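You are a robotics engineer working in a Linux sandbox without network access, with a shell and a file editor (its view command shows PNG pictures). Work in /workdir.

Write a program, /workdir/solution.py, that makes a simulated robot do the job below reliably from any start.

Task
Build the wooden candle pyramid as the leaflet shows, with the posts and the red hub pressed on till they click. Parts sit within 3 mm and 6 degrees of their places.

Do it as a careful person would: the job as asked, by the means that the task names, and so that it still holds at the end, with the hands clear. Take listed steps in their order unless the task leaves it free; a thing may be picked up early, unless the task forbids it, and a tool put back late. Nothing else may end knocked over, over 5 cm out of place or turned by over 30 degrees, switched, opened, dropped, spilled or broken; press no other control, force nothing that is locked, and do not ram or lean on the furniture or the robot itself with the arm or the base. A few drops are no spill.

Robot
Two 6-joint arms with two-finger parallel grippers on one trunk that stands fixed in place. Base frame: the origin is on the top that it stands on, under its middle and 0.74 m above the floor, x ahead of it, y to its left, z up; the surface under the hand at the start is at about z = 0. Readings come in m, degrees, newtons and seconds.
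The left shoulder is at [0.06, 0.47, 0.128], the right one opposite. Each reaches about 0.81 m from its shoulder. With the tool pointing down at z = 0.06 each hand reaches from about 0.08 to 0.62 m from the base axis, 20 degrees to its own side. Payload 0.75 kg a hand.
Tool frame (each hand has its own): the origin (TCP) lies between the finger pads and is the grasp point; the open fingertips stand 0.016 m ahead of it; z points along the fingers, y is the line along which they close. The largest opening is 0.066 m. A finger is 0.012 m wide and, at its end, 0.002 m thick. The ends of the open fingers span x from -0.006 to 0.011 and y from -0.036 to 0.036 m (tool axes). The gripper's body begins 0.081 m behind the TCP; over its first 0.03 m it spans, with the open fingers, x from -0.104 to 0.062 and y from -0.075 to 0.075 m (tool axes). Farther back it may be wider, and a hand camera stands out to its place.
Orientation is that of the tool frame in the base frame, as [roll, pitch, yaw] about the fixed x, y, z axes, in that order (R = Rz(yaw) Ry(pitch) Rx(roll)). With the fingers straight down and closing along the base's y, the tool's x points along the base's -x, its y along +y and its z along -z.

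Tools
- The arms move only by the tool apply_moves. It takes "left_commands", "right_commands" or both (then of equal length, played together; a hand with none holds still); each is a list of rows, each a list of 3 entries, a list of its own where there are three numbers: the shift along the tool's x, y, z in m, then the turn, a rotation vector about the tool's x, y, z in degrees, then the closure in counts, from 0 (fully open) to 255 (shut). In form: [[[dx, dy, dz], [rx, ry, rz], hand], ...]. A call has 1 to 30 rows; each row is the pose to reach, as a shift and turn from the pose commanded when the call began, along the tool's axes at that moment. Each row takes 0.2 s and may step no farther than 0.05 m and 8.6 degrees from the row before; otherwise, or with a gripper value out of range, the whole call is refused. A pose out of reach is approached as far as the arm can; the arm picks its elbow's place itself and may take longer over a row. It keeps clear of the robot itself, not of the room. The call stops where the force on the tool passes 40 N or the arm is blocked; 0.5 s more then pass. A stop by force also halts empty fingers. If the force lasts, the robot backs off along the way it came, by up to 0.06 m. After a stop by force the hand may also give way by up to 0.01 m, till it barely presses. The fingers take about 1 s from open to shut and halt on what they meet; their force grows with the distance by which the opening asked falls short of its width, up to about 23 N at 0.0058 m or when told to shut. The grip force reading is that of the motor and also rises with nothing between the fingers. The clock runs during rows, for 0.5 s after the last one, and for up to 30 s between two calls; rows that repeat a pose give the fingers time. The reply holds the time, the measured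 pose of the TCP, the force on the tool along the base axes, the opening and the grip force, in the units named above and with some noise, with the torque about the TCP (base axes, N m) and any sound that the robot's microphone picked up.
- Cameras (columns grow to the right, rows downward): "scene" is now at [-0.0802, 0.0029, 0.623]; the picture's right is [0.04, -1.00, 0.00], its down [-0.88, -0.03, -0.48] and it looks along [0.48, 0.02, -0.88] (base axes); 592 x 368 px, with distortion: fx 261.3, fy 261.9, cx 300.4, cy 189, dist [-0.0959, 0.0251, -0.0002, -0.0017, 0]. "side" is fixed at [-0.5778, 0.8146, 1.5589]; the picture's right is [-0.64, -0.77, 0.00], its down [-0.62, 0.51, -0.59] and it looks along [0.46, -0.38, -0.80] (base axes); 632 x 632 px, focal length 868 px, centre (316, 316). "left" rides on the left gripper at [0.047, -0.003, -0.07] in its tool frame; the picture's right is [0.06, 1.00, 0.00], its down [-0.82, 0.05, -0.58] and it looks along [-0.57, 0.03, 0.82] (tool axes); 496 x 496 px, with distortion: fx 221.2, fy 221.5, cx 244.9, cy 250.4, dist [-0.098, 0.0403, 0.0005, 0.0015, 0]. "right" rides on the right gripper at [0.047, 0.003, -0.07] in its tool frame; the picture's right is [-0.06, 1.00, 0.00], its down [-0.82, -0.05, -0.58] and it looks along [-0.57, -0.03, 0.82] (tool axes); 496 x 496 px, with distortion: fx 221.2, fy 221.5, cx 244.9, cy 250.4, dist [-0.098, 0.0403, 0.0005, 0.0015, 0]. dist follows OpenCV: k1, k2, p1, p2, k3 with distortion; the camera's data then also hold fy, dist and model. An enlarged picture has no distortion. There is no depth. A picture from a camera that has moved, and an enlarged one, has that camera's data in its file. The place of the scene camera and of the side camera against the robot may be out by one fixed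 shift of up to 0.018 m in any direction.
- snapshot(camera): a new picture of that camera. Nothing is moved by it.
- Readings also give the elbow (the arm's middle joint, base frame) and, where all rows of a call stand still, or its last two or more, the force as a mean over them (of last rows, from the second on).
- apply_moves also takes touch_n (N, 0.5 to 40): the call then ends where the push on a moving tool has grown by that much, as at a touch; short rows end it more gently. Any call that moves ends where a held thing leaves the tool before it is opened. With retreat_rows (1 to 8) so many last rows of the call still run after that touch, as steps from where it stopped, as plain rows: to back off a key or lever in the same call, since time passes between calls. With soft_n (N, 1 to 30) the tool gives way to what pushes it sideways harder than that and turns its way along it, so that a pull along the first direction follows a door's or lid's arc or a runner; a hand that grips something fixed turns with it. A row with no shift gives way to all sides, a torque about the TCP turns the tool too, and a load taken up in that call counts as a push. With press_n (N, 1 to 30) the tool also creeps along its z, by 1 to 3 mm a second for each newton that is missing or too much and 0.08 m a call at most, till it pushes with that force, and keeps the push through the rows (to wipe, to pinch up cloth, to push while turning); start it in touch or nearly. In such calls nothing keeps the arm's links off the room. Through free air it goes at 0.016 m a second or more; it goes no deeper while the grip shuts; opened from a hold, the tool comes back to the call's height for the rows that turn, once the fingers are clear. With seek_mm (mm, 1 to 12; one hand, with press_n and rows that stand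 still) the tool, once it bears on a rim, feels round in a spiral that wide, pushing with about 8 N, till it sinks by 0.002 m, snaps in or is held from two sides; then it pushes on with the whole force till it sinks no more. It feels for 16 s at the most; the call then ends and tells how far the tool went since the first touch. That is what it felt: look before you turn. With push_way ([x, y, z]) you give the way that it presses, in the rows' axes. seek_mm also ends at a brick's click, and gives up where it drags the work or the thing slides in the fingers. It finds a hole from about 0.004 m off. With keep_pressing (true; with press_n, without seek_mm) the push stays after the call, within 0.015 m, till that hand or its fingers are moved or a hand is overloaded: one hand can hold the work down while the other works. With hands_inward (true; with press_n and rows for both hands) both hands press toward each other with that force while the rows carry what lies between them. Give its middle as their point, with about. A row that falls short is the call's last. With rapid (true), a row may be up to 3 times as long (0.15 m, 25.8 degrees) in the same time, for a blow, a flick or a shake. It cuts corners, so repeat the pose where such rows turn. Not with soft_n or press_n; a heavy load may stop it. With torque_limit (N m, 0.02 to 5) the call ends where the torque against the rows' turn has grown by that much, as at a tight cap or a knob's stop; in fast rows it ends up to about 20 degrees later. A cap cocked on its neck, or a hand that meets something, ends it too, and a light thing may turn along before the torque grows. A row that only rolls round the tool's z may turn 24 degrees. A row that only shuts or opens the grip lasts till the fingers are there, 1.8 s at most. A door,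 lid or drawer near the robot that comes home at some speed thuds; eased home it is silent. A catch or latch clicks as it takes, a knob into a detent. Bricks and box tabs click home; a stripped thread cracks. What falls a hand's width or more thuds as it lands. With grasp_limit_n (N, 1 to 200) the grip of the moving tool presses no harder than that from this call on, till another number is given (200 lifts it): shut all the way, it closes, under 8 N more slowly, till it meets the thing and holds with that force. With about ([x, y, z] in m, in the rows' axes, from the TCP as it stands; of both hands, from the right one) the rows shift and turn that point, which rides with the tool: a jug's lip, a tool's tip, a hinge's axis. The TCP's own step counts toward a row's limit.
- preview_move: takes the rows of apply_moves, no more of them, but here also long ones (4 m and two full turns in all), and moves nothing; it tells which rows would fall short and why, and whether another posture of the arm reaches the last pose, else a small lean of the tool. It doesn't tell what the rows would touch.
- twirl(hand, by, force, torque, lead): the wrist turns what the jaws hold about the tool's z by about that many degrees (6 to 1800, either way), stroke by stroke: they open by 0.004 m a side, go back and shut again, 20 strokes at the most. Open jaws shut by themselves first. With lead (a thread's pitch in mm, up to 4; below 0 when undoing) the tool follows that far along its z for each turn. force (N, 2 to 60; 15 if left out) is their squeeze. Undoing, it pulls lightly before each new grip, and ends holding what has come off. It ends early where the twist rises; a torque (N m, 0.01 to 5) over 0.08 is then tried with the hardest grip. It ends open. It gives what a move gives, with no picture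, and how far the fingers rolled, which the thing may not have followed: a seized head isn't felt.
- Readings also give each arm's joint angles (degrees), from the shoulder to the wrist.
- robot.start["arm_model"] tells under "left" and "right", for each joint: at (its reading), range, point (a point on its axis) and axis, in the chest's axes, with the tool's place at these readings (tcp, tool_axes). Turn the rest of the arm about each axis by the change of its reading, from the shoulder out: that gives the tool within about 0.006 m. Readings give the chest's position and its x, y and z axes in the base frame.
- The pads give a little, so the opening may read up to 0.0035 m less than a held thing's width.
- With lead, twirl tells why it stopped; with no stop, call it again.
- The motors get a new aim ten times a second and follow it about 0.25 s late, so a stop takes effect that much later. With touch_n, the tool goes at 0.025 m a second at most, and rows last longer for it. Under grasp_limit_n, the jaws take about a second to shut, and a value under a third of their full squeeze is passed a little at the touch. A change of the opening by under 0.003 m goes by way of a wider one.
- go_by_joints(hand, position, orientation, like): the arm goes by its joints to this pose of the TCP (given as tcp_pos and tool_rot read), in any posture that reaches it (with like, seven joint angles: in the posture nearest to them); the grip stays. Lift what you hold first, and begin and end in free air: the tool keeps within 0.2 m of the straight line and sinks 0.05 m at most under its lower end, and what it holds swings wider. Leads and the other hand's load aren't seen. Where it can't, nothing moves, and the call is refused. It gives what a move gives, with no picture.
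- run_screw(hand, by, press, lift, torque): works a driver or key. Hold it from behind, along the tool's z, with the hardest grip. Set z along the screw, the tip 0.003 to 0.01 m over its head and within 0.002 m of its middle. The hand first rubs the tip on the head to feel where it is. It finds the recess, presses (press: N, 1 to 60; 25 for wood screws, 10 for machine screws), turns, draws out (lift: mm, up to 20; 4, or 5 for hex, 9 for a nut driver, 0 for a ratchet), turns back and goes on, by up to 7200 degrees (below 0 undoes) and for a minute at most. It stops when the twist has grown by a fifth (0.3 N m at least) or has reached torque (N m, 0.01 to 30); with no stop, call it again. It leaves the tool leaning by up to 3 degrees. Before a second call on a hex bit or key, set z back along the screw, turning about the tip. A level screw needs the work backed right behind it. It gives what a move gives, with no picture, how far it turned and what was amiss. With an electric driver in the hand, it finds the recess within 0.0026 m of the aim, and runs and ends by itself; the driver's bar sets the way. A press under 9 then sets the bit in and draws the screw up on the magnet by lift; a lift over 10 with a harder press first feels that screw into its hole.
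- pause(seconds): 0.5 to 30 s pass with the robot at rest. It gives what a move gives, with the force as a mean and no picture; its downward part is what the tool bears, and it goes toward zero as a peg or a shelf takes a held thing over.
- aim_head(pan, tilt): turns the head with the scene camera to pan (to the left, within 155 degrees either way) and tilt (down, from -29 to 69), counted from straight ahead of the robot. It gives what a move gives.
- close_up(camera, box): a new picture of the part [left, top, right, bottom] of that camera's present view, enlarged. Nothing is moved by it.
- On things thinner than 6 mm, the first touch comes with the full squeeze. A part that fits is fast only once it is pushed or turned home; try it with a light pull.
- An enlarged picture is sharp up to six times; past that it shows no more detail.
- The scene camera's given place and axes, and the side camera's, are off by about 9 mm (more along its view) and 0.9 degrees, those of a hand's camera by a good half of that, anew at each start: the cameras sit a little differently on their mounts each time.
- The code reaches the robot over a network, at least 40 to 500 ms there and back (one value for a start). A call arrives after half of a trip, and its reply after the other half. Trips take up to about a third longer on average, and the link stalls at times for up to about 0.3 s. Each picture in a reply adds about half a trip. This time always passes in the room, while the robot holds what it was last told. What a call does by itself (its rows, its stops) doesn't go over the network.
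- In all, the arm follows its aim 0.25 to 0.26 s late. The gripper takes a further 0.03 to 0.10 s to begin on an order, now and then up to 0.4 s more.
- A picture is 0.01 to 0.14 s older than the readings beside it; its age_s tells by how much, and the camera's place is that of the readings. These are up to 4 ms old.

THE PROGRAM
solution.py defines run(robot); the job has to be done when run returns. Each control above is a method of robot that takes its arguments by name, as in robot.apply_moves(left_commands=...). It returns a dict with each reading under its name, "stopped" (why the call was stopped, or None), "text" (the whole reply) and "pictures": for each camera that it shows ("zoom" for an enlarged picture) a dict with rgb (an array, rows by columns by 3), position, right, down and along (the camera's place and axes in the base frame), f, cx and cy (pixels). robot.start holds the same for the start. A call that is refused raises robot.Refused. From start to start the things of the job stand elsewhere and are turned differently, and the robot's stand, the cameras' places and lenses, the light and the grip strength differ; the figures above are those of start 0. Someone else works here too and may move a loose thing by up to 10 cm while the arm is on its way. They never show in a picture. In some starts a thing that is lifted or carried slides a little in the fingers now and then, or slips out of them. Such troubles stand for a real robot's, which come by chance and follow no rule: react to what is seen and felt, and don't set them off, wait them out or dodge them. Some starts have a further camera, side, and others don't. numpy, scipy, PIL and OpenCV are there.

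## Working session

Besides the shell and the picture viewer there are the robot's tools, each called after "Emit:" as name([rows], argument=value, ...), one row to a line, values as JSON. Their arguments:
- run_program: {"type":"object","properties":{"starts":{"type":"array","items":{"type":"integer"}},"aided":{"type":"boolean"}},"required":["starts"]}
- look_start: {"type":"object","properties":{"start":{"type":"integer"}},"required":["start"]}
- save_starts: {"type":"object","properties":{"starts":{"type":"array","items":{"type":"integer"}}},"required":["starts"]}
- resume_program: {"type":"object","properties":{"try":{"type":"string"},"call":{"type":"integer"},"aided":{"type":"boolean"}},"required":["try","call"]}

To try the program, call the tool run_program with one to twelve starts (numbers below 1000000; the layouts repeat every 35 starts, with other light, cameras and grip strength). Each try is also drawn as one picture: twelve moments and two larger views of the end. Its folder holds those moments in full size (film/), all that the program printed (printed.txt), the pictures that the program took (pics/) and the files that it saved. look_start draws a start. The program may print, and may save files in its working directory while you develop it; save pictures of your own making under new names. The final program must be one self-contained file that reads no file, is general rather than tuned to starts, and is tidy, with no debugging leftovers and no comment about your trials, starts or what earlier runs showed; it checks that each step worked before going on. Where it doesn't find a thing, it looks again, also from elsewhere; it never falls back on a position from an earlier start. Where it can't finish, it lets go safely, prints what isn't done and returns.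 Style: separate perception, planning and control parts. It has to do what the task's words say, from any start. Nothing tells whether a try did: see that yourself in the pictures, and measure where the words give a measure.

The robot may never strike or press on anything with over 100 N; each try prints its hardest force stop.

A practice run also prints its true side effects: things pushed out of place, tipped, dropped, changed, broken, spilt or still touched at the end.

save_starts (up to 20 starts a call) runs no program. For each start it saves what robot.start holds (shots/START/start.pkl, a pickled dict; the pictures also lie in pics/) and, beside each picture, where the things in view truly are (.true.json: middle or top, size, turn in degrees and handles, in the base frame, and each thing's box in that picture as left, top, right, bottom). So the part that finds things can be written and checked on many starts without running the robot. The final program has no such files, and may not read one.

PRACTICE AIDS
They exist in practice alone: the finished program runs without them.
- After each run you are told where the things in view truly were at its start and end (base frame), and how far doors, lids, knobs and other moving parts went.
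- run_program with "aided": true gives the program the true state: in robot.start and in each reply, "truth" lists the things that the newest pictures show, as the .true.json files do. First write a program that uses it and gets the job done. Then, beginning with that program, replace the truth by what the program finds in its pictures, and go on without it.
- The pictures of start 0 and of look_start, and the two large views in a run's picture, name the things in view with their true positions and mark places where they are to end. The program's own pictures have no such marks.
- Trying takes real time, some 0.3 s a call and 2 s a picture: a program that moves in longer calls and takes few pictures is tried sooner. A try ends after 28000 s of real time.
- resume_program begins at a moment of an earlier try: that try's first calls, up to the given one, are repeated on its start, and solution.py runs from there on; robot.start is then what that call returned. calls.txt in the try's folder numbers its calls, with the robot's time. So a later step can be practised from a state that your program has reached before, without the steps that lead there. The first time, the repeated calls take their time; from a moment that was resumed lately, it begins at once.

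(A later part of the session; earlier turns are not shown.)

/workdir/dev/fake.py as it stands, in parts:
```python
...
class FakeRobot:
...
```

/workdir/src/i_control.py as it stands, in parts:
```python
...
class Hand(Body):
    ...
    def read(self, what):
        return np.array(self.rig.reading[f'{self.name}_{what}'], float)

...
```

```bash
cd /workdir; cat src/f_belief.py src/g_eyes.py
```

```text
# ======================================================================================
# Perception: one joint belief about where the hands, the cameras and the things are
# ======================================================================================

class Body:
    """Anything with a pose. Its uncertain frame follows a known link from its parent."""

    def __init__(self, belief, kind=None):
        self.belief, self.kind = belief, kind
        self.parent, self.link, self.frame, self.slack = None, np.eye(4), np.eye(4), None
        self.slot = belief.enrol(self)

    def world(self):
        local = self.link @ self.frame
        return local if self.parent is None else self.parent.world() @ local

    def slopes(self):
        """The step, in its own axes, that each unknown of the belief gives this body."""
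        result = np.zeros((6, len(self.belief.spread)))
        if self.parent is not None:
            result = adjoint(inverse(self.link @ self.frame)) @ self.parent.slopes()
        result[:, self.slot] += np.eye(6)
        return result

    def correct(self, step):
        self.frame = nudge(self.frame, step)

    def put(self, parent, frame, doubt, about=None):
        """Forgets what was known and sets the body anew."""
        self.parent, self.frame = parent, frame
        self.belief.spread[self.slot, :] = self.belief.spread[:, self.slot] = 0
        self.loosen(doubt, about)
        return self

    def loosen(self, doubt, about=None):
        """Adds doubt: shifts and turns in the frame `about`, by default the parent's axes at the body."""
        about = shift(*self.frame[:3, 3]) if about is None else about
        steps = adjoint(inverse(self.frame) @ about) * doubt
        self.belief.spread[self.slot, self.slot] += steps @ steps.T

    def fade(self, keep, doubt):
        """Lets a passing error die away and a new one of the same size take its place."""
        self.frame = nudge(np.eye(4), keep * difference(np.eye(4), self.frame))
        self.belief.spread[self.slot, :] *= keep
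        self.belief.spread[:, self.slot] *= keep
        self.belief.spread[self.slot, self.slot] += (1 - keep ** 2) * np.diag(np.square(doubt))


class Linkage(Body):
    """An arm's end. Its unknowns are the offsets of the joints from their readings."""

    def __init__(self, belief, kinematics):
        super().__init__(belief)
        self.kinematics, self.joints, self.offsets = kinematics, np.zeros(6), np.zeros(6)
        belief.spread[self.slot, self.slot] = np.diag(np.square([0.8, 0.6, 0.8, 2.5, 1.5, 2.5]))

    def world(self):
        return self.kinematics.forward(self.joints + self.offsets)

    def slopes(self):
        result = np.zeros((6, len(self.belief.spread)))
        result[:, self.slot] = self.kinematics.jacobian(self.joints + self.offsets)
        return result

    def correct(self, step):
        self.offsets = self.offsets + step


class Belief:
    """A Kalman filter with six unknowns for each body."""

    MODEL_ERROR = np.diag(np.square([0.12, 0.12, 0.12, 0.12, 0.12, 0.12]))

    def __init__(self):
        self.bodies, self.spread = [], np.zeros((0, 0))

    def enrol(self, body):
        self.bodies.append(body)
        self.spread = np.pad(self.spread, (0, 6))
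        return slice(len(self.spread) - 6, len(self.spread))

    def between(self, viewer, body):
        """The body's frame in the viewer's, its covariance, and its slopes."""
        frame = inverse(viewer.world()) @ body.world()
        slopes = body.slopes() - adjoint(inverse(frame)) @ viewer.slopes()
        return frame, slopes @ self.spread @ slopes.T, slopes

    def learn(self, viewer, body, fit):
        frame, spread, slopes = self.between(viewer, body)
        temper = np.linalg.inv(np.eye(6) + fit.information @ self.MODEL_ERROR)
        information = temper @ fit.information
        pull = temper @ fit.pull + information @ difference(frame, fit.frame)
        gain = self.spread @ slopes.T @ np.linalg.inv(np.eye(6) + information @ spread)
        for other, step in zip(self.bodies, (gain @ pull).reshape(-1, 6)):
            other.correct(step)
        self.spread = self.spread - gain @ information @ slopes @ self.spread
        self.spread = (self.spread + self.spread.T) / 2


# ======================================================================================
# Perception: taking pictures and measuring known things in them
# ======================================================================================

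def camera_frame(picture):
    left, _, right = np.linalg.svd(np.c_[picture['right'], picture['down'], picture['along']])
    return pose(left @ right, 1000 * np.array(picture['position']))


class Camera(Body):
    def __init__(self, belief, name, picture):
        super().__init__(belief)
        self.name, self.palette = name, Palette(picture['rgb'])
        self.size = np.array(picture['rgb'].shape[1::-1])
        self.lens = np.array([[picture['f'], 0, picture['cx']], [0, picture.get('fy', picture['f']), picture['cy']], [0, 0, 1]])
        self.distortion = np.array(picture.get('dist', np.zeros(5)), float)

    def box_round(self, points, margin, zoom=6):
        """The part of the picture, in its proportions, that shows these points of the world."""
        seen = carry(inverse(self.world()), points)
        seen = np.c_[np.clip(seen[:, :2] / seen[:, 2:].clip(10), -1.3, 1.3), np.ones(len(seen))]
        pixels = cv2.projectPoints(seen, np.zeros(3), np.zeros(3), self.lens, self.distortion)[0][:, 0]
        low, high = np.clip(pixels.min(0) - margin, 0, self.size), np.clip(pixels.max(0) + margin, 0, self.size)
        size = self.size * np.clip(((high - low) / self.size).max(), min(1 / zoom, 1), 1)
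        corner = np.clip((low + high - size) / 2, 0, self.size - size)
        return [int(value) for value in (*corner, *(corner + size))]


class Eyes:
    """Measures things with the cameras and corrects the belief."""

    FINEST = 0.2

    def __init__(self, rig, things):
        self.rig, self.belief, self.things = rig, rig.belief, things

    def take(self, camera, box):
        picture = self.rig.call('close_up', camera=camera.name, box=box)['pictures']['zoom']
        if camera.name in self.rig.hands:
            self.rig.hands[camera.name].follow(camera_frame(picture) @ inverse(camera.link))
        else:
            camera.link = camera_frame(picture)
        return View(picture, camera.palette)

    def frame(self, camera, bodies, slack=0):
        """A close-up of these things, with room for the doubt about them."""
        points = np.vstack([carry(body.world(), body.kind.cloud) for body in bodies])
        zoom = 6
        for body in bodies:
            frame, spread, _ = self.belief.between(camera, body)
            scale = norm(carry(frame, body.kind.solid.bounds()[0])) / camera.lens[0, 0]
            slack = max(slack, 2.5 * np.sqrt(np.diag(spread)[:3].max()) / scale)
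            zoom = min(zoom, scale / self.FINEST)
        return self.take(camera, camera.box_round(points, 8 + slack, zoom))

    def others(self, camera, body=None):
        """All else that may show or hide something, in the camera's frame."""
        shapes = [(thing.kind.solid, thing.world()) for thing in self.things if thing is not body]
        for hand in self.rig.hands.values():
            shapes += hand.shapes()[:1] if hand.camera is camera else hand.shapes()
        eye = inverse(camera.world())
        return [(solid, eye @ frame) for solid, frame in shapes + [(STAND, np.eye(4))]]

    def fit(self, camera, view, body, turning=False):
        prior, spread, _ = self.belief.between(camera, body)
        spread = spread + Belief.MODEL_ERROR
        sight = (view, body.kind.solid, self.others(camera, body))
        best = Fit([sight], prior, spread)
        start = best_shift(sight, prior, spread)
        if norm(start[:3, 3] - best.frame[:3, 3]) > 1.5:
            best = max(best, Fit([sight], prior, spread, start), key=Fit.merit)
        if turning:
            starts = [best.frame @ spin(angle) for angle in np.arange(0, body.kind.period, 7.5) - body.kind.period / 2]
            start = max(starts, key=lambda start: Outline(*sight[:2], start, sight[2]).search(4).agreement())
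            best = Fit([sight], prior @ spin(difference(prior, start)[5]), spread, start, Fit.ROUNDS[1:])
        return best

    def measure(self, camera, view, body, turning=False):
        """Fits the thing near where it is believed to be, or may have slid; tells whether it was there."""
        fit = self.fit(camera, view, body, turning)
        if fit.support < 0.72 and body.slack is not None:
            firm = self.belief.spread.copy()
            body.loosen(*body.slack)
            loose = self.fit(camera, view, body, turning)
            if loose.trusted() and loose.support > fit.support + 0.1:
                fit = loose
            else:
                self.belief.spread = firm
        if not fit.trusted():
            return False
        if turning:
            body.frame = body.frame @ spin(difference(self.belief.between(camera, body)[0], fit.frame)[5])
        self.belief.learn(camera, body, fit)
        return True

    def look(self, camera, *bodies):
        view = self.frame(camera, bodies)
        return [self.measure(camera, view, body) for body in bodies]

    def find_mount(self, hand):
        """Finds where the camera sits on the hand from the fingers, seen at two openings."""
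        sights = []
        for gap in (26, 56):
            hand.set_gap(gap)
            view = self.take(hand.camera, [int(side) for side in hand.camera.size.take([0, 1, 0, 1]) * (0.22, 0.2, 0.78, 0.76)])
            sights.append((view, make_fingers(hand.gap, False), ()))
        prior = start = inverse(hand.camera.link)
        for reach, step, width in ((18, 2, 6), (2, 0.5, 3)):
            offsets = grid(*[np.arange(-reach, reach + step, step)] * 3)
            scores = sum(Outline(view, solid, start).scan(offsets, width) for view, solid, _ in sights)
            start = moved(start, offsets[scores.argmax()])
        fit = Fit(sights, prior, np.diag(np.square([7, 7, 7, 0.6, 0.6, 0.6])), start)
        if fit.support > 0.45:
            hand.camera.put(hand, prior @ inverse(fit.frame), (0.15, 0.15, 0.2, 0.1, 0.1, 0.1))
        return fit.support > 0.45


def best_shift(sight, frame, spread):
    """The frame, shifted within its doubt to where the colours along the outline agree best."""
    view, solid, others = sight
    outline = Outline(view, solid, frame, others)
    sizes, axes = np.linalg.eigh(frame[:3, :3] @ spread[:3, :3] @ frame[:3, :3].T)
    middle, radius = solid.bounds()
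    middle = carry(frame, middle)
    across = np.maximum(np.linalg.norm(np.cross(axes.T, unit(middle)), axis=1), radius / norm(middle))
    stride = max(1.5 * outline.scale, (np.sqrt(sizes.clip(0)) * across).max() / 6)
    counts = (3 * np.sqrt(sizes.clip(0)) * across / stride).astype(int)
    offsets = grid(*(np.arange(-count, count + 1) for count in counts)) * (stride / across) @ axes.T
    return moved(frame, offsets[outline.scan(offsets, max(2, stride / outline.scale)).argmax()])
```

```bash
cd /workdir; cat src/h_space.py src/i_control.py
```

```text
# ======================================================================================
# Planning: free space, and routes through it
# ======================================================================================

PALM_CLOUD = PALM.cloud(10)
LINK_CLOUDS = [link.cloud(22) for link in LINKS]
LINK_CLOUDS[1] = LINK_CLOUDS[1][LINK_CLOUDS[1][:, 2] > 45]


@functools.lru_cache(32)
def hand_cloud(gap):
    """Points on the gripper, and the room that each should keep."""
    tips, whole = make_fingers(gap, False).cloud(4), make_fingers(gap).cloud(9)
    points = np.vstack([tips, whole[whole[:, 2] < -30.5], PALM_CLOUD])
    return points, np.interp(points[:, 2], (-90, -30, 10), (7, 4, 1))


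class Space:
    """What one arm must keep clear of, with its fingers at a gap and perhaps a load in them."""

    def __init__(self, kinematics, shapes, walls, gap, load=np.zeros((0, 3))):
        self.kinematics, self.walls = kinematics, walls
        points, margins = hand_cloud(round(gap))
        self.tool_points = np.vstack([points, load])
        self.margins = np.r_[margins, np.ones(len(load)), np.full(sum(map(len, LINK_CLOUDS[1:])), 12)]
        self.shapes = [(solid, inverse(frame), carry(frame, solid.bounds()[0])) for solid, frame in shapes]

    def room(self, joints, enough=25):
        """The least spare room of the arm in this posture; below 0 it does not fit."""
        if joints is None or (joints < JOINT_RANGE[:, 0]).any() or (joints > JOINT_RANGE[:, 1]).any():
            return -np.inf
        frames = self.kinematics.frames(joints)
        tool = carry(frames[-1], self.tool_points)
        points = np.vstack([tool] + [carry(frame, cloud) for frame, cloud in zip(frames[1:], LINK_CLOUDS[1:])])
        free = np.minimum(points[:, 2], np.minimum(self.walls[0] - points[:, 0], points[:, 1] - self.walls[1]))
        least = min(enough, (free - self.margins).min())
        own = [(solid, inverse(frame), carry(frame, solid.bounds()[0])) for solid, frame in zip(LINKS[:3], frames)]
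        squares = (points ** 2).sum(1)
        for shapes, count in ((self.shapes, len(points)), (own, len(tool))):
            for solid, inward, middle in shapes:
                reach = solid.bounds()[1] + max(least, 0) + 12
                near = np.flatnonzero(squares[:count] - 2 * points[:count] @ middle + middle @ middle < reach ** 2)
                if len(near):
                    least = min(least, (solid.distance(carry(inward, points[near])) - self.margins[near]).min())
        return least

    def room_at(self, *tools, enough=25):
        """The least room at these tool poses."""
        for tool in tools:
            enough = self.room(self.kinematics.solve(tool), enough)
            if enough < 0:
                break
        return enough

    def room_along(self, tool, way, enough=25):
        """The least room on a straight way from this pose."""
        return self.room_at(*(moved(tool, way * share) for share in np.linspace(0, 1, int(norm(way) / 12) + 2)), enough=enough)

    def route(self, start, goal, margin=14):
        """Postures from start to goal, joined by straight lines of the joints; None if there are none."""
        ends = [(self.kinematics.forward(joints)[:3, 3], self.room(joints)) for joints in (start, goal)]

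        def clear(first, second):
            count = int(joint_travel(second - first) / 14) + 2
            for share in np.arange(1, count) * 0.618034 % 1:
                joints = first + (second - first) * share
                place = self.kinematics.forward(joints)[:3, 3]
                need = min(margin, *(min(room, 8) - 1 + 0.1 * norm(place - end) for end, room in ends))
                if self.room(joints, need) < need:
                    return False
            return True

        if clear(start, goal):
            return [goal]
        leaving = [via for via in self.detours(start, goal) if self.room(via) >= margin and clear(start, via)][:12]
        arriving = [via for via in self.detours(goal, start) if self.room(via) >= margin and clear(via, goal)][:12]
        ways = [[first, second, goal] for first in [start] + leaving for second in [goal] + arriving]
        for way in sorted(ways[1:], key=lambda way: sum(map(joint_travel, np.diff([start] + way, axis=0)))):
            if clear(*way[:2]):
                return [joints for joints in way[:2] if joints is not start and joints is not goal] + [goal]
        return None

    def detours(self, joints, other):
        """Postures above and behind this one, and on the way to the other."""
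        tool = self.kinematics.forward(joints)
        inward = -heading(joints[0])
        ways = [Z * 40, Z * 90, Z * 150, Z * 50 + inward * 50, Z * 100 + inward * 100, Z * 90 - inward * 90, -60 * tool[:3, 2]]
        vias = [self.kinematics.solve(moved(tool, way)) for way in ways]
        for lean, bend in ((0, 70), (-12, 85), (10, 45), (-10, 55)):
            vias += [np.array([joints[0], lean, bend, 0, 70, twist]) for twist in (joints[5], other[5])]
        return [via for via in vias if via is not None]


def joint_travel(change):
    """Roughly how far the gripper's points move for this change of the joints."""
    return norm(change * (9, 9, 6, 3.5, 3.5, 2))


# ======================================================================================
# Control: the link to the robot, and the hands
# ======================================================================================

class Setback(Exception):
    """A step did not go as planned."""


class Rig:
    """Every call goes through here, so that the belief follows the readings."""

    def __init__(self, robot):
        self.robot, self.belief, self.reading = robot, Belief(), robot.start
        self.hands = {name: Hand(self, name) for name in SIDES}
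        picture = robot.start['pictures']['scene']
        mast = Body(self.belief).put(None, np.eye(4), (8, 8, 8, 0.1, 0.1, 0.1))
        self.head = Camera(self.belief, 'scene', picture).put(mast, np.eye(4), (6, 6, 9, 1, 1, 1))
        self.head.link = camera_frame(picture)

    def call(self, name, **arguments):
        reply = getattr(self.robot, name)(**arguments)
        if 'left_tcp_pos' in reply:
            self.reading = reply
            for hand in self.hands.values():
                hand.follow(hand.read_pose())
        return reply


class Hand(Body):
    """One gripper. Poses given to it are true ones; it allows for offsets, sag and friction."""

    FULL_GAP = 66
    WANDER = (0.5, 0.5, 0.5, 0.2, 0.2, 0.2)
    RUN_UP = np.array([0, 0.8, 0.8, 0, 0, 0])

    def __init__(self, rig, name):
        super().__init__(rig.belief)
        self.rig, self.name, self.kinematics = rig, name, Kinematics(SIDES[name])
        self.arm = Linkage(rig.belief, self.kinematics)
        self.put(self.arm, np.eye(4), self.WANDER)
        self.link = shift(0.9, 0.2, 0.9)
        self.follow(self.read_pose())
        picture = rig.reading['pictures'][name]
        self.camera = Camera(rig.belief, name, picture).put(self, np.eye(4), (5, 5, 5, 0.5, 0.5, 0.5))
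        self.camera.link = inverse(self.read_pose()) @ camera_frame(picture)
        self.drag, self.learnt = np.zeros(6), np.zeros((2, 6))
        self.order, self.closure, self.load = None, 0, None

    def read(self, what):
        return np.array(self.rig.reading[f'{self.name}_{what}'], float)

    def read_pose(self):
        return pose(Rotation.from_euler('xyz', self.read('tool_rot'), degrees=True).as_matrix(), 1000 * self.read('tcp_pos'))

    @property
    def gap(self):
        return round(1000 * float(self.read('finger_gap')), 1)

    def follow(self, read_pose):
        joints = self.kinematics.solve(read_pose)
        if joints is not None:
            self.fade(np.exp(-max(np.abs(joints - self.arm.joints).max() - 0.2, 0) / 25), self.WANDER)
            self.arm.joints = joints

    def joints(self):
        """The posture in which an ideal arm would hold the tool where this one does."""
        return self.kinematics.solve(self.world())

    def shapes(self):
        tool = self.world()
        frames = self.kinematics.frames(self.arm.joints + self.arm.offsets)
        return [(make_fingers(round(2 * self.gap) / 2), tool), (PALM, tool), *zip(LINKS, frames)]

    def take_over(self):
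        """Makes the commanded pose a known one: the present. Only in free air."""
        self.order = self.kinematics.forward(self.arm.joints - self.lag(self.arm.joints))
        self.rig.call('go_by_joints', hand=self.name, position=list(self.order[:3, 3] / 1000),
                      orientation=list(Rotation.from_matrix(self.order[:3, :3]).as_euler('xyz', degrees=True)),
                      like=list(self.read('joint angles')))

    def send(self, orders, **options):
        """Plays commanded poses, as the motors read them."""
        for first in range(0, len(orders), 30):
            steps = [difference(self.order, order) for order in orders[first:first + 30]]
            rows = [[list(step[:3] / 1000), list(step[3:]), self.closure] for step in steps]
            reply = self.rig.call('apply_moves', **{f'{self.name}_commands': rows}, **options)
            self.order = self.read_pose() if reply['stopped'] else orders[first + len(rows) - 1]
            if reply['stopped']:
                break
        return reply

    def lag(self, joints):
        """How far from its aim each joint rests, through sag and the friction of its last motion."""
        lever = norm((carry(self.kinematics.forward(joints), -110 * Z) - self.kinematics.shoulder)[:2]) / 1000
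        sag, friction = np.array([(0, 2.2 * lever, 0.47, 0, 0.1, 0), (0.12, 0.2 + 1.25 * lever, 0.52, 0.16, 0.16, 0.17)])
        return sag - friction * self.drag + (self.learnt * (1 + np.outer((1, -1), self.drag)) / 2).sum(0)

    def motor_joints(self, tool):
        """What the joints read when the true tool is at this pose."""
        joints = self.kinematics.solve(tool @ inverse(self.link @ self.frame))
        if joints is None:
            raise Setback('a pose is out of reach')
        return joints - self.arm.offsets

    def lead(self, postures):
        """The aims that bring the joints through these readings."""
        aims = []
        for last, joints in zip([self.arm.joints] + postures, postures):
            self.drag = np.clip(self.drag + (joints - last) / 0.12, -1, 1)
            aims.append(joints - self.lag(joints))
        return aims

    def play(self, aims, **options):
        orders = [self.order]
        for aim in aims:
            step = difference(orders[-1], self.kinematics.forward(aim))
            count = int(max(norm(step[:3]) / 48, norm(step[3:]) / 8.3)) + 1
            orders += [nudge(orders[-1], step * (k + 1) / count) for k in range(count)]
        return self.send(orders[1:], **options)

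    def move(self, postures, rate=0.3, keep=False):
        """Goes through these postures in free air, and learns from where it comes to rest.

        The joints marked in keep return to the aims that they have, so that friction holds them."""
        aim, drag = self.kinematics.solve(self.order), self.drag
        aims = [np.where(keep, aim + joints - postures[-1], new) for joints, new in zip(postures, self.lead(postures))]
        self.drag = np.where(keep, drag, self.drag)
        reply = self.play(aims + aims[-1:])
        if reply['stopped']:
            raise Setback(f'the {self.name} arm was stopped: {reply["stopped"]}')
        miss = np.where(keep, 0, np.clip(self.arm.joints - postures[-1], -1, 1))
        self.learnt = self.learnt + rate * miss * (np.outer((1, -1), self.drag) > 0.5)

    def approach(self, tool, way, keep=False):
        """Comes to the pose along this way, with a run-up that takes up the big joints' friction."""
        goal = self.motor_joints(tool)
        change = goal - self.motor_joints(moved(tool, -way))
        start = goal - np.where(change < -0.3 * self.RUN_UP, -1, 1) * np.maximum(np.abs(change), self.RUN_UP)
        self.move([start, start, goal], 0.4, keep)

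    def stroke(self, way, stride=5, **options):
        """Shifts the command straight on, perhaps into contact; joints with no part in it stay put."""
        now = self.world()
        lead = self.kinematics.solve(self.order) - self.motor_joints(now)
        shares = np.linspace(0, 1, int(norm(way) / stride) + 2)[1:]
        aims = [lead + self.motor_joints(moved(now, way * share)) for share in shares]
        return self.play(aims + aims[-1:], **options)

    def line(self, tool, stride):
        start = self.world()
        step = difference(start, tool)
        count = int(max(norm(step[:3]), 4 * norm(step[3:])) / stride) + 1
        return [nudge(start, step * (k + 1) / count) for k in range(count)]

    def glide(self, tool, stride=12):
        self.move([self.motor_joints(step) for step in self.line(tool, stride)])

    def travel(self, postures):
        """Follows a route, easing in and out of each leg."""
        tools, last = [], self.joints()
        for joints in postures:
            count = int(max(joint_travel(joints - last) / 30, np.abs(joints - last).max() / 6)) + 2
            shares = np.arange(1, count + 1) / count
            tools += [self.kinematics.forward(last + (joints - last) * share)
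                      for share in shares - 0.06 * np.sin(2 * np.pi * shares)]
            last = joints
        self.move([self.motor_joints(tool) for tool in tools], 0.15)

    def set_gap(self, gap, **options):
        self.closure = int(np.clip(round(255 * (1 - gap / self.FULL_GAP)), 0, 255))
        return self.send([self.order] * (2 + int(abs(gap - self.gap) / 12)), **options)
```

```bash
cd /workdir; cat dev/lib.py dev/exp.py dev/s_full1.py dev/fake.py dev/w1.py dev/mont.py; cat solution.py; ls runs
```

```text
import glob, pickle, time, sys, os, json
for _f in sorted(glob.glob('/workdir/src/*.py')):
    exec(compile(open(_f).read(), _f, 'exec'))
np.set_printoptions(precision=2, suppress=True, linewidth=200)
def tile(ims, path, size=330, cols=4):
    out=[]
    for im in ims:
        s=size/max(im.shape[:2]); im=cv2.resize(im,None,fx=s,fy=s,interpolation=cv2.INTER_AREA if s<1 else cv2.INTER_CUBIC)
        c=np.zeros((size,size,3),np.uint8); c[:min(size,im.shape[0]),:min(size,im.shape[1])]=im[:size,:size]; out.append(c)
    cols=min(cols,len(out))
    while len(out)%cols: out.append(out[0]*0)
    cv2.imwrite(path,np.vstack([np.hstack(out[i:i+cols]) for i in range(0,len(out),cols)])[:,:,::-1])
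def draw(view, bodies, im=None, colour=(0,255,255), others=(), text=None):
    im=view.rgb.copy() if im is None else im
    for solid,frame in bodies:
        o=Outline(view,solid,frame,others,count=600)
        for p in o.pixels: cv2.circle(im,tuple(np.round(p*16).astype(int)),10,colour,-1,cv2.LINE_AA,4)
    if text: cv2.putText(im,text,(4,18),0,0.6,(255,255,0),2)
    return im
def cam_of(p): 
    u,_,vt=np.linalg.svd(np.c_[p['right'],p['down'],p['along']]); return pose(u@vt,np.array(p['position'])*1000)
def tool_of(r,h): return pose(Rotation.from_euler('xyz',r[h+'_tool_rot'],degrees=True).as_matrix(),np.array(r[h+'_tcp_pos'])*1000)
def truth_of(i):
    T={}
    for c in ('scene','side','left','right'):
        p=f'/workdir/shots/{i}/pics/000_{c}.true.json'
        if os.path.exists(p):
            j=json.load(open(p)); j=j if isinstance(j,list) else j.get('things',j)
            for t in j: T[(t['name'],tuple(t['centre']))]=t
    return list(T.values())
"""experiment harness: aided start, real perception/control"""
exec(open('/workdir/dev/lib.py').read())
KINDS={'pyramid base':BASE,'turntable':TURNTABLE,'wooden snowman':SNOWMAN,'small red candle':CANDLE,'red crossbar':CROSSBAR,'wooden vane':VANE,'turned post':POST}
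LOG=open('log.txt','w'); MOVES=[]
def log(*a): print(*a,file=LOG,flush=True)
def truth_frame(t):
    c=np.array(t['centre'])*1000; k=KINDS[t['name']]
    if k is VANE:
        R=rot(Z*t['yaw'])@(rot(Y*t['tilt']) if t['tilt']<15 else rot(Y*9.7)@rot(X*-31.5))
        return pose(R,c-R@[45,0,1.3])
    return shift(c[0],c[1],c[2]-t['size'][2]*500)@spin(t['yaw'])
_fit=Eyes.fit; NFIT=[0]
def fit_logged(self,camera,view,body,turning=False):
    prior=self.belief.between(camera,body)[0]; t=time.time(); f=_fit(self,camera,view,body,turning); NFIT[0]+=1
    log(f'  fit {NFIT[0]} {camera.name} {body.kind.name} sup {f.support:.2f} n {f.count:.0f} sur {f.surprise:.1f}',difference(prior,f.frame),f'{time.time()-t:.1f}s')
    os.makedirs('fits',exist_ok=True)
    cv2.imwrite(f'fits/{NFIT[0]:03d}.jpg',draw(view,[(body.kind.solid,f.frame)],others=self.others(camera,body),text=f'{NFIT[0]} {body.kind.name} {f.support:.2f}')[:,:,::-1])
    return f
Eyes.fit=fit_logged
REAL={}; T00=time.time(); _call=Rig.call; NCALL=[0]
def call_logged(self,name,**k):
    before={h:x.arm.joints for h,x in self.hands.items()}; t0=time.time(); r=_call(self,name,**k); NCALL[0]+=1; REAL.setdefault(name,[]).append(time.time()-t0)
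    if name=='apply_moves':
        h='left' if 'left_commands' in k else 'right'; x=self.hands[h]
        MOVES.append(dict(h=h,n=NCALL[0],before=before[h],after=x.arm.joints,orders=[x.kinematics.solve(nudge(x.order,np.r_[np.array(w[0])*1000,w[1]])) for w in k[h+'_commands']],F=r[h+'_ft_force'],t=r['time']))
        extra=[l for l in r['text'].split('\n') if not l.startswith(('left','right','time','chest','head'))]
        if extra: log('  TEXT',NCALL[0],extra)
    return r
Rig.call=call_logged
class Exp:
    def __init__(s,robot,extra=()):
        s.rig=Rig(robot); s.things=[]; s.eyes=Eyes(s.rig,s.things); s.walls=(780,-600); s.L,s.R=s.rig.hands['left'],s.rig.hands['right']
        for t in robot.start['truth']:
            k=KINDS[t['name']]; s.add(k,truth_frame(t),(1.5,1.5,.1,.05,.05,2) if k is not VANE else (3,3,1,3,3,3))
        for k,f in extra: s.add(k,f,(8,8,.1,.05,.05,3))
        s.base=s.all(BASE)[0]
    def add(s,k,f,d):
        b=Body(s.rig.belief,k).put(None,f,d); b.slack=((8,8,.1,.05,.05,8),None); s.things.append(b); return b
    def all(s,k): return [t for t in s.things if t.kind is k]
    def space(s,hand,gap=None,skip=(),load=True):
        sh=[(t.kind.solid,t.world()) for t in s.things if t not in skip and t is not hand.load]+[(STAND,np.eye(4))]
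        sh+=[x for h in s.rig.hands.values() if h is not hand for x in h.shapes()]
        pts=carry(hand.load.frame,hand.load.kind.cloud) if load and hand.load else np.zeros((0,3))
        return Space(hand.kinematics,sh,s.walls,hand.gap if gap is None else gap,pts)
    def go(s,hand,tool):
        t=time.time(); sp=s.space(hand); q=hand.kinematics.solve(tool); way=sp.route(hand.joints(),q)
        log('go',hand.name,tool[:3,3],q,'room',round(sp.room(hand.joints()),1),round(sp.room(q),1),'vias',way and len(way),f'{time.time()-t:.1f}s')
        hand.travel(way); s.err(hand,tool)
        if hand.load: hand.load.loosen((.3,.1,.3,.2,.6,.2),np.eye(4))
    def err(s,hand,tool,tag=''):
        w=hand.world(); log('  at',NCALL[0],tag,w[:3,3]-tool[:3,3],rotvec(w[:3,:3]@tool[:3,:3].T),'F',hand.read('ft_force'),'gap',hand.gap,hand.read('grip_force'))
    def park(s,hand): s.go(hand,pose(aimed(-12*SIDES[hand.name],10),(350,420*SIDES[hand.name],235)))
    def setup(s):
        for h in (s.L,s.R): h.take_over(); s.park(h); log('mount',s.eyes.find_mount(h),difference(np.eye(4),h.camera.frame))
    def calibrate(s,h):
        b=s.base.world()[:3,3]; a=bearing(b-h.kinematics.shoulder)
        for dy,p,d in((45,15,150),(0,35,200),(-45,15,150)):
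            s.go(h,pose(aimed(a+dy,p),b-heading(a+dy)*d*.75+Z*170)); s.eyes.look(h.camera,s.base); log('offsets',h.arm.offsets)
    def truth(s,name=None):
        for t in s.rig.reading.get('truth',[]):
            if name in t['name']: log('  TRUTH',t['name'],np.array(t['centre'])*1000,t['yaw'],t['tilt'])
    def scene(s,pts,m=10): return s.eyes.take(s.rig.head,s.rig.head.box_round(np.atleast_2d(pts),m))
    def shot(s,name,bodies,cam=None):
        cam=cam or s.rig.head; v=s.eyes.frame(cam,bodies,15); cv2.imwrite(f'shot_{name}.jpg',v.rgb[:,:,::-1])
    def done(s): log('REAL',round(time.time()-T00),'cpu',round(time.process_time()),{k:(len(v),round(sum(v))) for k,v in REAL.items()}); pickle.dump(MOVES,open('moves.pkl','wb'))
    def best(s,hand,tools,ways,gap,skip=()):
        sp=s.space(hand,gap,skip,False); out=[]
        for T in tools:
            q=hand.kinematics.solve(T); r=min(sp.room_along(T,w(T),8) for w in ways)
            if r>0: out.append((r*.5-.03*abs(q[3])-.03*abs(q[5])-.1*max(0,40-q[2])-.1*max(0,40-q[4]),T))
        log('  options',len(out),'of',len(tools)); return max(out,key=lambda o:o[0])[1]
    def pick(s,hand,part,tools,gap,hover=45,force=None):
        T=s.best(hand,tools,[lambda T:-hover*T[:3,2],lambda T:Z*30],gap); grip=inverse(part.world())@T
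        hand.set_gap(gap); s.go(hand,T@shift(z=-hover)); s.eyes.look(hand.camera,part)
        def target():
            W=part.world()@grip
            return pose(T[:3,:3],W[:3,3]) if part.kind not in(VANE,CROSSBAR) else W
        hand.approach(target()@shift(z=-18),14*target()[:3,2]); s.err(hand,target()@shift(z=-18),'near'); s.eyes.look(hand.camera,part)
        hand.stroke(target()[:3,3]-hand.world()[:3,3]); s.err(hand,target(),'grasp')
        hand.set_gap(0,**({} if force is None else dict(grasp_limit_n=force))); s.err(hand,target(),'closed')
        part.put(hand,inverse(hand.world())@part.world(),(1.2,1,1.2,2,3,2),np.eye(4)); hand.load=part; part.slack=((3,1,3,2,7,2),np.eye(4))
        hand.glide(moved(hand.world(),Z*35),8); s.err(hand,hand.world(),'lifted'); s.eyes.look(hand.camera,part)
        log('  in hand',difference(np.eye(4),inverse(part.frame)),'tilt',tilt_of(part.world()))
    def release(s,hand,parent,gap,way=None):
        part=hand.load
        part.put(parent,inverse(parent.world())@part.world() if parent else part.world(),(1.5,1.5,3,3,3,3)); hand.load=None; part.slack=((3,3,5,5,5,8),None)
        w=hand.world(); hand.play(hand.lead([hand.arm.joints])*2); s.err(hand,w,'unloaded'); hand.set_gap(gap); s.err(hand,w,'opened')
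        hand.glide(moved(hand.world(),-45*hand.world()[:3,2] if way is None else way),10); s.eyes.look(hand.camera,part); log('  placed',difference(np.eye(4),part.frame)); s.truth(part.kind.name)
    def miss(s,hand,parent,seat):
        part=hand.load; S=parent.world()@seat; w=part.world()
        if part.kind not in (VANE,CROSSBAR): S=S@spin(yaw_of(inverse(S)@w))
        A=rot(Z*hand.arm.joints[0])
        return S,np.r_[(w[:3,3]-S[:3,3])@A,rotvec(w[:3,:3]@S[:3,:3].T)@A]
    def align(s,hand,parent,seat,above,tol=.5,turn=1.5,n=8,look=True,way=14,bias=0*Z):
        part=hand.load; keep=False
        for i in range(n):
            S,e=s.miss(hand,parent,seat)
            hand.approach(moved(S,Z*above+bias)@inverse(part.frame),-way*Z,keep)
            if i<1 and look: s.eyes.look(hand.camera,part,parent); log('  sd',np.sqrt(np.diag(s.rig.belief.between(parent,part)[1])))
            S,e=s.miss(hand,parent,seat); e[:3]-=Z*above+bias@rot(Z*hand.arm.joints[0]); log('  align',NCALL[0],i,e,hand.drag,'keep' if np.any(keep) else '')
            side=abs(e[1])<tol and abs(e[3])<turn and abs(e[5])<(.5 if part.kind is CROSSBAR else turn)
            keep=np.array([1,0,0,1,0,1],bool)&side
            if side and abs(e[0])<tol*1.2 and abs(e[4])<turn and abs(e[2])<3: break
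    def down(s,hand,parent,seat,by):
        r=hand.stroke(-Z*by); e=s.miss(hand,parent,seat)[1]
        log('  down',NCALL[0],round(by,1),'->',e,'F',hand.read('ft_force'),hand.gap,r['stopped']); return e[2],'snap' in r['text'] or 'click' in r['text']
    def enter(s,hand,parent,seat,rim,tol,tries=5,**k):
        for i in range(tries):
            s.align(hand,parent,seat,rim+4.5,tol,look=i%2==0,**k)
            z,_=s.down(hand,parent,seat,s.miss(hand,parent,seat)[1][2]-rim+6)
            if z<rim-2.5: return z
            log('  NOT IN')
        return z
def upright(part,z,pitch,depth=4): 
    return [moved(pose(aimed(y,pitch)),carry(part.world(),Z*z))@shift(-1,0,-depth) for y in range(-180,180,10)]
def places(hand,S,yaws=range(-180,180,10)): return [S@spin(y)@inverse(hand.load.frame) for y in yaws]

def _names(): return {id(v):k for k,v in globals().items() if isinstance(v,(type,Kind,Solid)) and not k.startswith('_')}
def save(obj,robot,tag):
    names=_names()
    class P(pickle.Pickler):
        def persistent_id(s,o): return 'robot' if o is robot else names.get(id(o))
    with open(f'ck_{NCALL[0]}.pkl','wb') as f: P(f).dump((obj,NCALL[0],NFIT[0]))
    log('CHECKPOINT',tag,NCALL[0])
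def load(robot,path):
    class U(pickle.Unpickler):
        def persistent_load(s,n): return robot if n=='robot' else globals()[n]
    obj,NCALL[0],NFIT[0]=U(open('/workdir/runs/'+path,'rb')).load(); return obj
def fit_round(e,hand,part,z,depth,gap,parent,seat,rim,extra=(2,),pitch=30):
    log('=====',part.kind.name)
    e.pick(hand,part,upright(part,z,pitch,depth),gap); S=parent.world()@seat
    T=e.best(hand,[T for T in places(hand,S)],[lambda T:Z*50,lambda T:-45*T[:3,2]],gap)
    e.go(hand,moved(T,Z*(rim+30))); e.eyes.look(hand.camera,part,parent)
    z=e.enter(hand,parent,seat,rim,.9)
    for k,d in enumerate(extra):
        z,snap=e.down(hand,parent,seat,d+(z if k==0 else 0))
        if snap: break
    e.eyes.look(hand.camera,part,parent); log('  seated',difference(parent.world()@seat,part.world())); e.shot(f'{NCALL[0]}',[part])
    e.release(hand,parent,gap)
exec(open('/workdir/dev/exp.py').read())
def along(part,x,z,yaws,pitches): return [part.world()@pose(aimed(y,p),(x,0,z))@shift(-2,0,-16) for y in yaws for p in pitches]
def run(robot):
    e=Exp(robot,[(LEAFLET,shift(578,172)),(RACK,shift(418,305)),(HUB,shift(372,-495))]); R,L=e.R,e.L
    try:
        e.setup(); e.calibrate(R)
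        t=e.all(TURNTABLE)[0]
        fit_round(e,R,t,50,4,40,e.base,shift(z=WASHER_TOP),12)
        seats=sorted([shift(x,0,PLATE_TOP) for x in (-74,74)],key=lambda p:-norm((e.base.world()@p)[:3,3]-R.kinematics.shoulder))
        for m,p in zip(e.all(POST),seats): fit_round(e,R,m,52,4,36,e.base,p,12.2,(2,3,3,4),pitch=20)
        e.park(R); e.calibrate(L); bar=e.all(CROSSBAR)[0]; log('===== bar')
        e.pick(L,bar,along(bar,0,5,(0,180),(20,)),40)
        def score(s):
            T=moved(e.base.world()@s,Z*60)@inverse(bar.frame); q=L.kinematics.solve(T)
            return -1e9 if q is None else e.space(L).room_at(T)-.01*abs(q[5])
        seat0=max([shift(z=PLATE_TOP+POST_SHOULDER)@spin(a) for a in (0,180)],key=score)
        e.go(L,moved(e.base.world()@seat0,Z*75)@inverse(bar.frame)); e.eyes.look(L.camera,bar,t,e.base,*e.all(POST))
        tip=carry(inverse(e.base.world())@t.world(),Z*152); log('tip',tip); seat=moved(seat0,tip*(1,1,0))
        e.enter(L,e.base,seat,50,.9); e.eyes.look(L.camera,bar,t,e.base,*e.all(POST))
        L.glide(moved(e.base.world()@seat0,Z*28)@inverse(bar.frame),6)
        z=e.enter(L,e.base,seat0,16,.7,way=10); e.down(L,e.base,seat0,z+2); e.eyes.look(L.camera,bar,e.base); log(difference(e.base.world(),bar.world()))
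        e.shot('bar',[bar]); e.release(L,e.base,40); e.park(L)
        hub=e.all(HUB)[0]; e.eyes.look(e.rig.head,hub)
        fit_round(e,R,hub,26,10,34,t,shift(z=140),12,(0,3,3,3,3,3,3,3,3),pitch=20); e.park(R)
        e.shot('hub',[hub]); e.shot('hubside',[hub],L.camera)
        V=e.all(VANE); log([(i,v.world()[:3,3],tilt_of(v.world())) for i,v in enumerate(V)])
        for v in sorted(V,key=lambda v:norm(v.world()[:2,3]-(350,260)))[:2]:
            log('===== vane'); v.slack=((5,5,4,6,8,6),None)
            e.pick(L,v,along(v,1,3.5,(180,),(20,)),22); 
            H=hub.world(); seat=min([spin(a)@shift(SLOT_RING,0,HUB_TOP) for a in range(0,360,60)],key=lambda s:abs(wrap(yaw_of(H@s)-bearing(L.kinematics.shoulder-H[:3,3])))+1000*any(norm((H@s)[:3,3]-o.world()[:3,3])<8 for o in e.all(VANE)))
            e.go(L,moved(H@seat,Z*40)@inverse(v.frame)); view=e.eyes.frame(L.camera,[hub,v]); e.eyes.measure(L.camera,view,v); hub.loosen((.1,.1,.1,.1,.1,20)); e.eyes.measure(L.camera,view,hub,True)
            z=e.enter(L,hub,seat,13,.6,tries=5)
            if z>9.5:
                r=L.send([L.order]*2,press_n=8,seek_mm=3,push_way=list(-Z@L.order[:3,:3])); L.order=L.read_pose(); log('seek',e.miss(L,hub,seat)[1])
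            else: e.down(L,hub,seat,z+2)
            e.eyes.look(L.camera,v,hub); log('  seated',difference(hub.world()@seat,v.world())); e.shot(f'v{NCALL[0]}',[hub,v]); e.release(L,hub,17)
    finally: e.done()
"""offline stand-in for the robot: scene close-ups from saved tiles"""
class FakeRobot:
    F=1100
    def __init__(s,i):
        s.d=d=pickle.load(open(f'/workdir/data/{i}.pkl','rb')); s.start={**d['start'],**d['reading'],'pictures':{c:d[c] for c in ('scene','left','right')}}; s.n=0
        s.c=np.array([1700,1100.]); s.big=np.zeros((2200,3400,3),np.uint8)
        for k,t in enumerate([d['full']]+d['tiles']):
            g=s.F/t['f']; M=np.array([[g,0,s.c[0]-g*t['cx']],[0,g,s.c[1]-g*t['cy']]])
            cv2.warpAffine(t['rgb'],M,(3400,2200),s.big,cv2.INTER_CUBIC,cv2.BORDER_TRANSPARENT)
    def close_up(s,camera,box):
        p=s.d['scene']; s.n+=1; K=np.array([[p['f'],0,p['cx']],[0,p['fy'],p['cy']],[0,0,1]])
        if box[2]-box[0]>580: return {'pictures':{'zoom':s.d['full']}}
        c=cv2.undistortPoints(np.array(box,float).reshape(2,1,2),K,np.array(p['dist']))[:,0]
        f=592/(c[1,0]-c[0,0]); h=int(f*(c[1,1]-c[0,1])); cx,cy=-f*c[0]; g=f/s.F
        src=s.big if g>.8 else cv2.GaussianBlur(s.big,(0,0),.35/g)
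        rgb=cv2.warpAffine(src,np.array([[g,0,cx-g*s.c[0]],[0,g,cy-g*s.c[1]]]),(592,h),flags=cv2.INTER_CUBIC)
        return {'pictures':{'zoom':dict(rgb=rgb,f=f,cx=cx,cy=cy,**{k:p[k] for k in('position','right','down','along')})}}
exec(open('/workdir/dev/lib.py').read()); exec(open('/workdir/dev/fake.py').read())
COL=np.array([(0,110,0),(240,200,110),(255,0,0),(255,255,255),(0,0,0),(255,255,0),(130,130,200),(0,0,0),(130,60,10),(0,0,0)],np.uint8)
ims=[]
for i in (1,4,6,7,12,13,2,9,16):
    r=FakeRobot(i); v=View(r.d['full'],Palette(r.d['scene']['rgb']))
    use=[TABLE,WOOD,RED,WHITE,BLACK,BRASS,BROWN]; L=v.looks[use]; im=COL[use][L.argmax(0)]; im[L.max(0)<.5]=(0,0,255); im[(v.looks[WOOD]>.5)&(v.looks[BROWN]>.5)]=(255,0,255); ims.append(im[:368])
cv2.imwrite('pics/a.png',np.vstack([np.hstack(ims[i:i+3]) for i in (0,3,6)])[:,:,::-1])
import sys, cv2, numpy as np, glob
# usage: mont.py out cols size files...
out, cols, size = sys.argv[1], int(sys.argv[2]), int(sys.argv[3])
a=[]
for f in sys.argv[4:]:
    im=cv2.imread(f); s=size/max(im.shape[:2]); im=cv2.resize(im,None,fx=s,fy=s,interpolation=cv2.INTER_AREA)
    cv2.putText(im,f.split('/')[-1][:-4],(3,14),0,0.45,(0,255,255),1); a.append(im)
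H=max(i.shape[0] for i in a); W=max(i.shape[1] for i in a)
a=[cv2.copyMakeBorder(i,0,H-i.shape[0],0,W-i.shape[1],0) for i in a]
while len(a)%cols: a.append(np.zeros_like(a[0]))
cv2.imwrite(out,np.vstack([np.hstack(a[i:i+cols]) for i in range(0,len(a),cols)]))
exec(open('/workdir/dev/lib.py').read())
def run(robot):
    rig=Rig(robot); out={'start':{k:v for k,v in robot.start.items()}}
    for h in rig.hands.values():
        h.take_over(); q=h.joints(); up=h.kinematics.solve(moved(h.world(),Z*40))
        h.travel([np.array([-8*SIDES[h.name],-8,72,0,100,0.])])
    r=robot.aim_head(pan=0,tilt=58); out['reading']=r
    for c in ('scene','left','right'): out[c]=robot.snapshot(camera=c)['pictures'][c]
    out['full']=robot.close_up(camera='scene',box=[0,0,592,368])['pictures']['zoom']
    out['tiles']=[robot.close_up(camera='scene',box=[x,y,x+148,y+92])['pictures']['zoom'] for y in (15,90,165,240) for x in (0,111,222,333,444)]
    pickle.dump(out,open('keep.pkl','wb'))
001_start0
003_start0
004_start0
005_start0
006_start0
007_start0
008_start0
008_start5
008_start8
009_start0
009_start3
010_start0
011_start0
012_start0
013_start0
014_start0
015_start0
016_start0
017_start0
018_start0
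019_start0
019_start3
019_start5
020_start0
020_start105
020_start35
020_start70
021_start0
021_start1
021_start2
021_start3
021_start4
021_start5
021_start6
021_start7
021_start8
021_start9
022_start10
022_start11
022_start12
022_start13
022_start14
022_start15
022_start16
022_start17
022_start18
022_start19
022_start3
022_start4
```

View /workdir/start0/pics/000_scene.png

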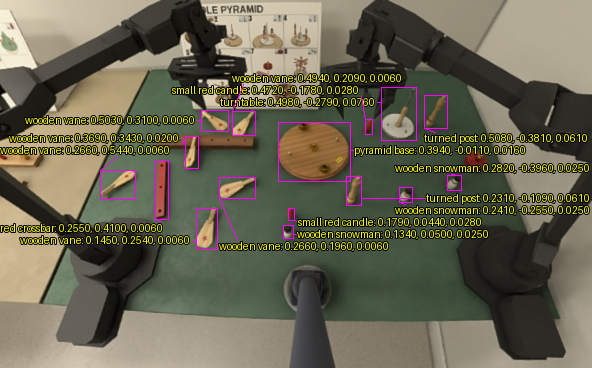

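```bash
cd /workdir; export OMP_NUM_THREADS=1; cat > dev/w2.py <<'E'
exec(open('/workdir/dev/lib.py').read()); exec(open('/workdir/dev/fake.py').read())
ims=[]
for i in map(int,sys.argv[1:]):
    r=FakeRobot(i); im=r.d['full']['rgb'].copy(); print(i,im.shape,r.d['full']['f'],r.d['scene']['f'],r.d['full']['cx'],r.d['full']['cy'],r.d['scene']['position'],r.d['reading']['head pan, tilt'])
    cv2.putText(im,str(i),(4,18),0,0.6,(255,255,0),2); ims.append(cv2.resize(im,(592,368)))
cv2.imwrite('pics/a.png',np.vstack([np.hstack(ims[i:i+3]) for i in range(0,len(ims),3)])[:,:,::-1])
E
rm -f pics/a.png; python3 dev/w2.py 0 1 2 4 7 8 10 11 18
```

```text
0 (373, 592, 3) 237.6 261.3 297.9 189.5 [-0.07  0.    0.63] [0.0, 57.9]
1 (373, 592, 3) 225.6 248.1 298.2 189.6 [-0.07  0.    0.63] [0.0, 57.9]
2 (373, 592, 3) 253.9 279.5 298.2 189.2 [-0.07 -0.    0.63] [-0.1, 58.0]
4 (373, 592, 3) 288.0 315.4 298.5 190.4 [-0.07  0.    0.63] [0.1, 58.1]
7 (373, 592, 3) 240.7 264.8 298.0 189.4 [-0.07 -0.    0.63] [0.0, 58.0]
8 (373, 592, 3) 228.4 251.0 298.2 189.6 [-0.07  0.    0.63] [0.0, 58.0]
10 (373, 592, 3) 278.9 306.0 298.4 190.0 [-0.07 -0.    0.63] [0.0, 58.1]
11 (373, 592, 3) 302.7 330.1 298.6 189.2 [-0.07  0.    0.63] [0.1, 58.0]
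18 (373, 592, 3) 274.4 301.3 298.4 189.8 [-0.07 -0.    0.63] [-0.1, 57.9]
```

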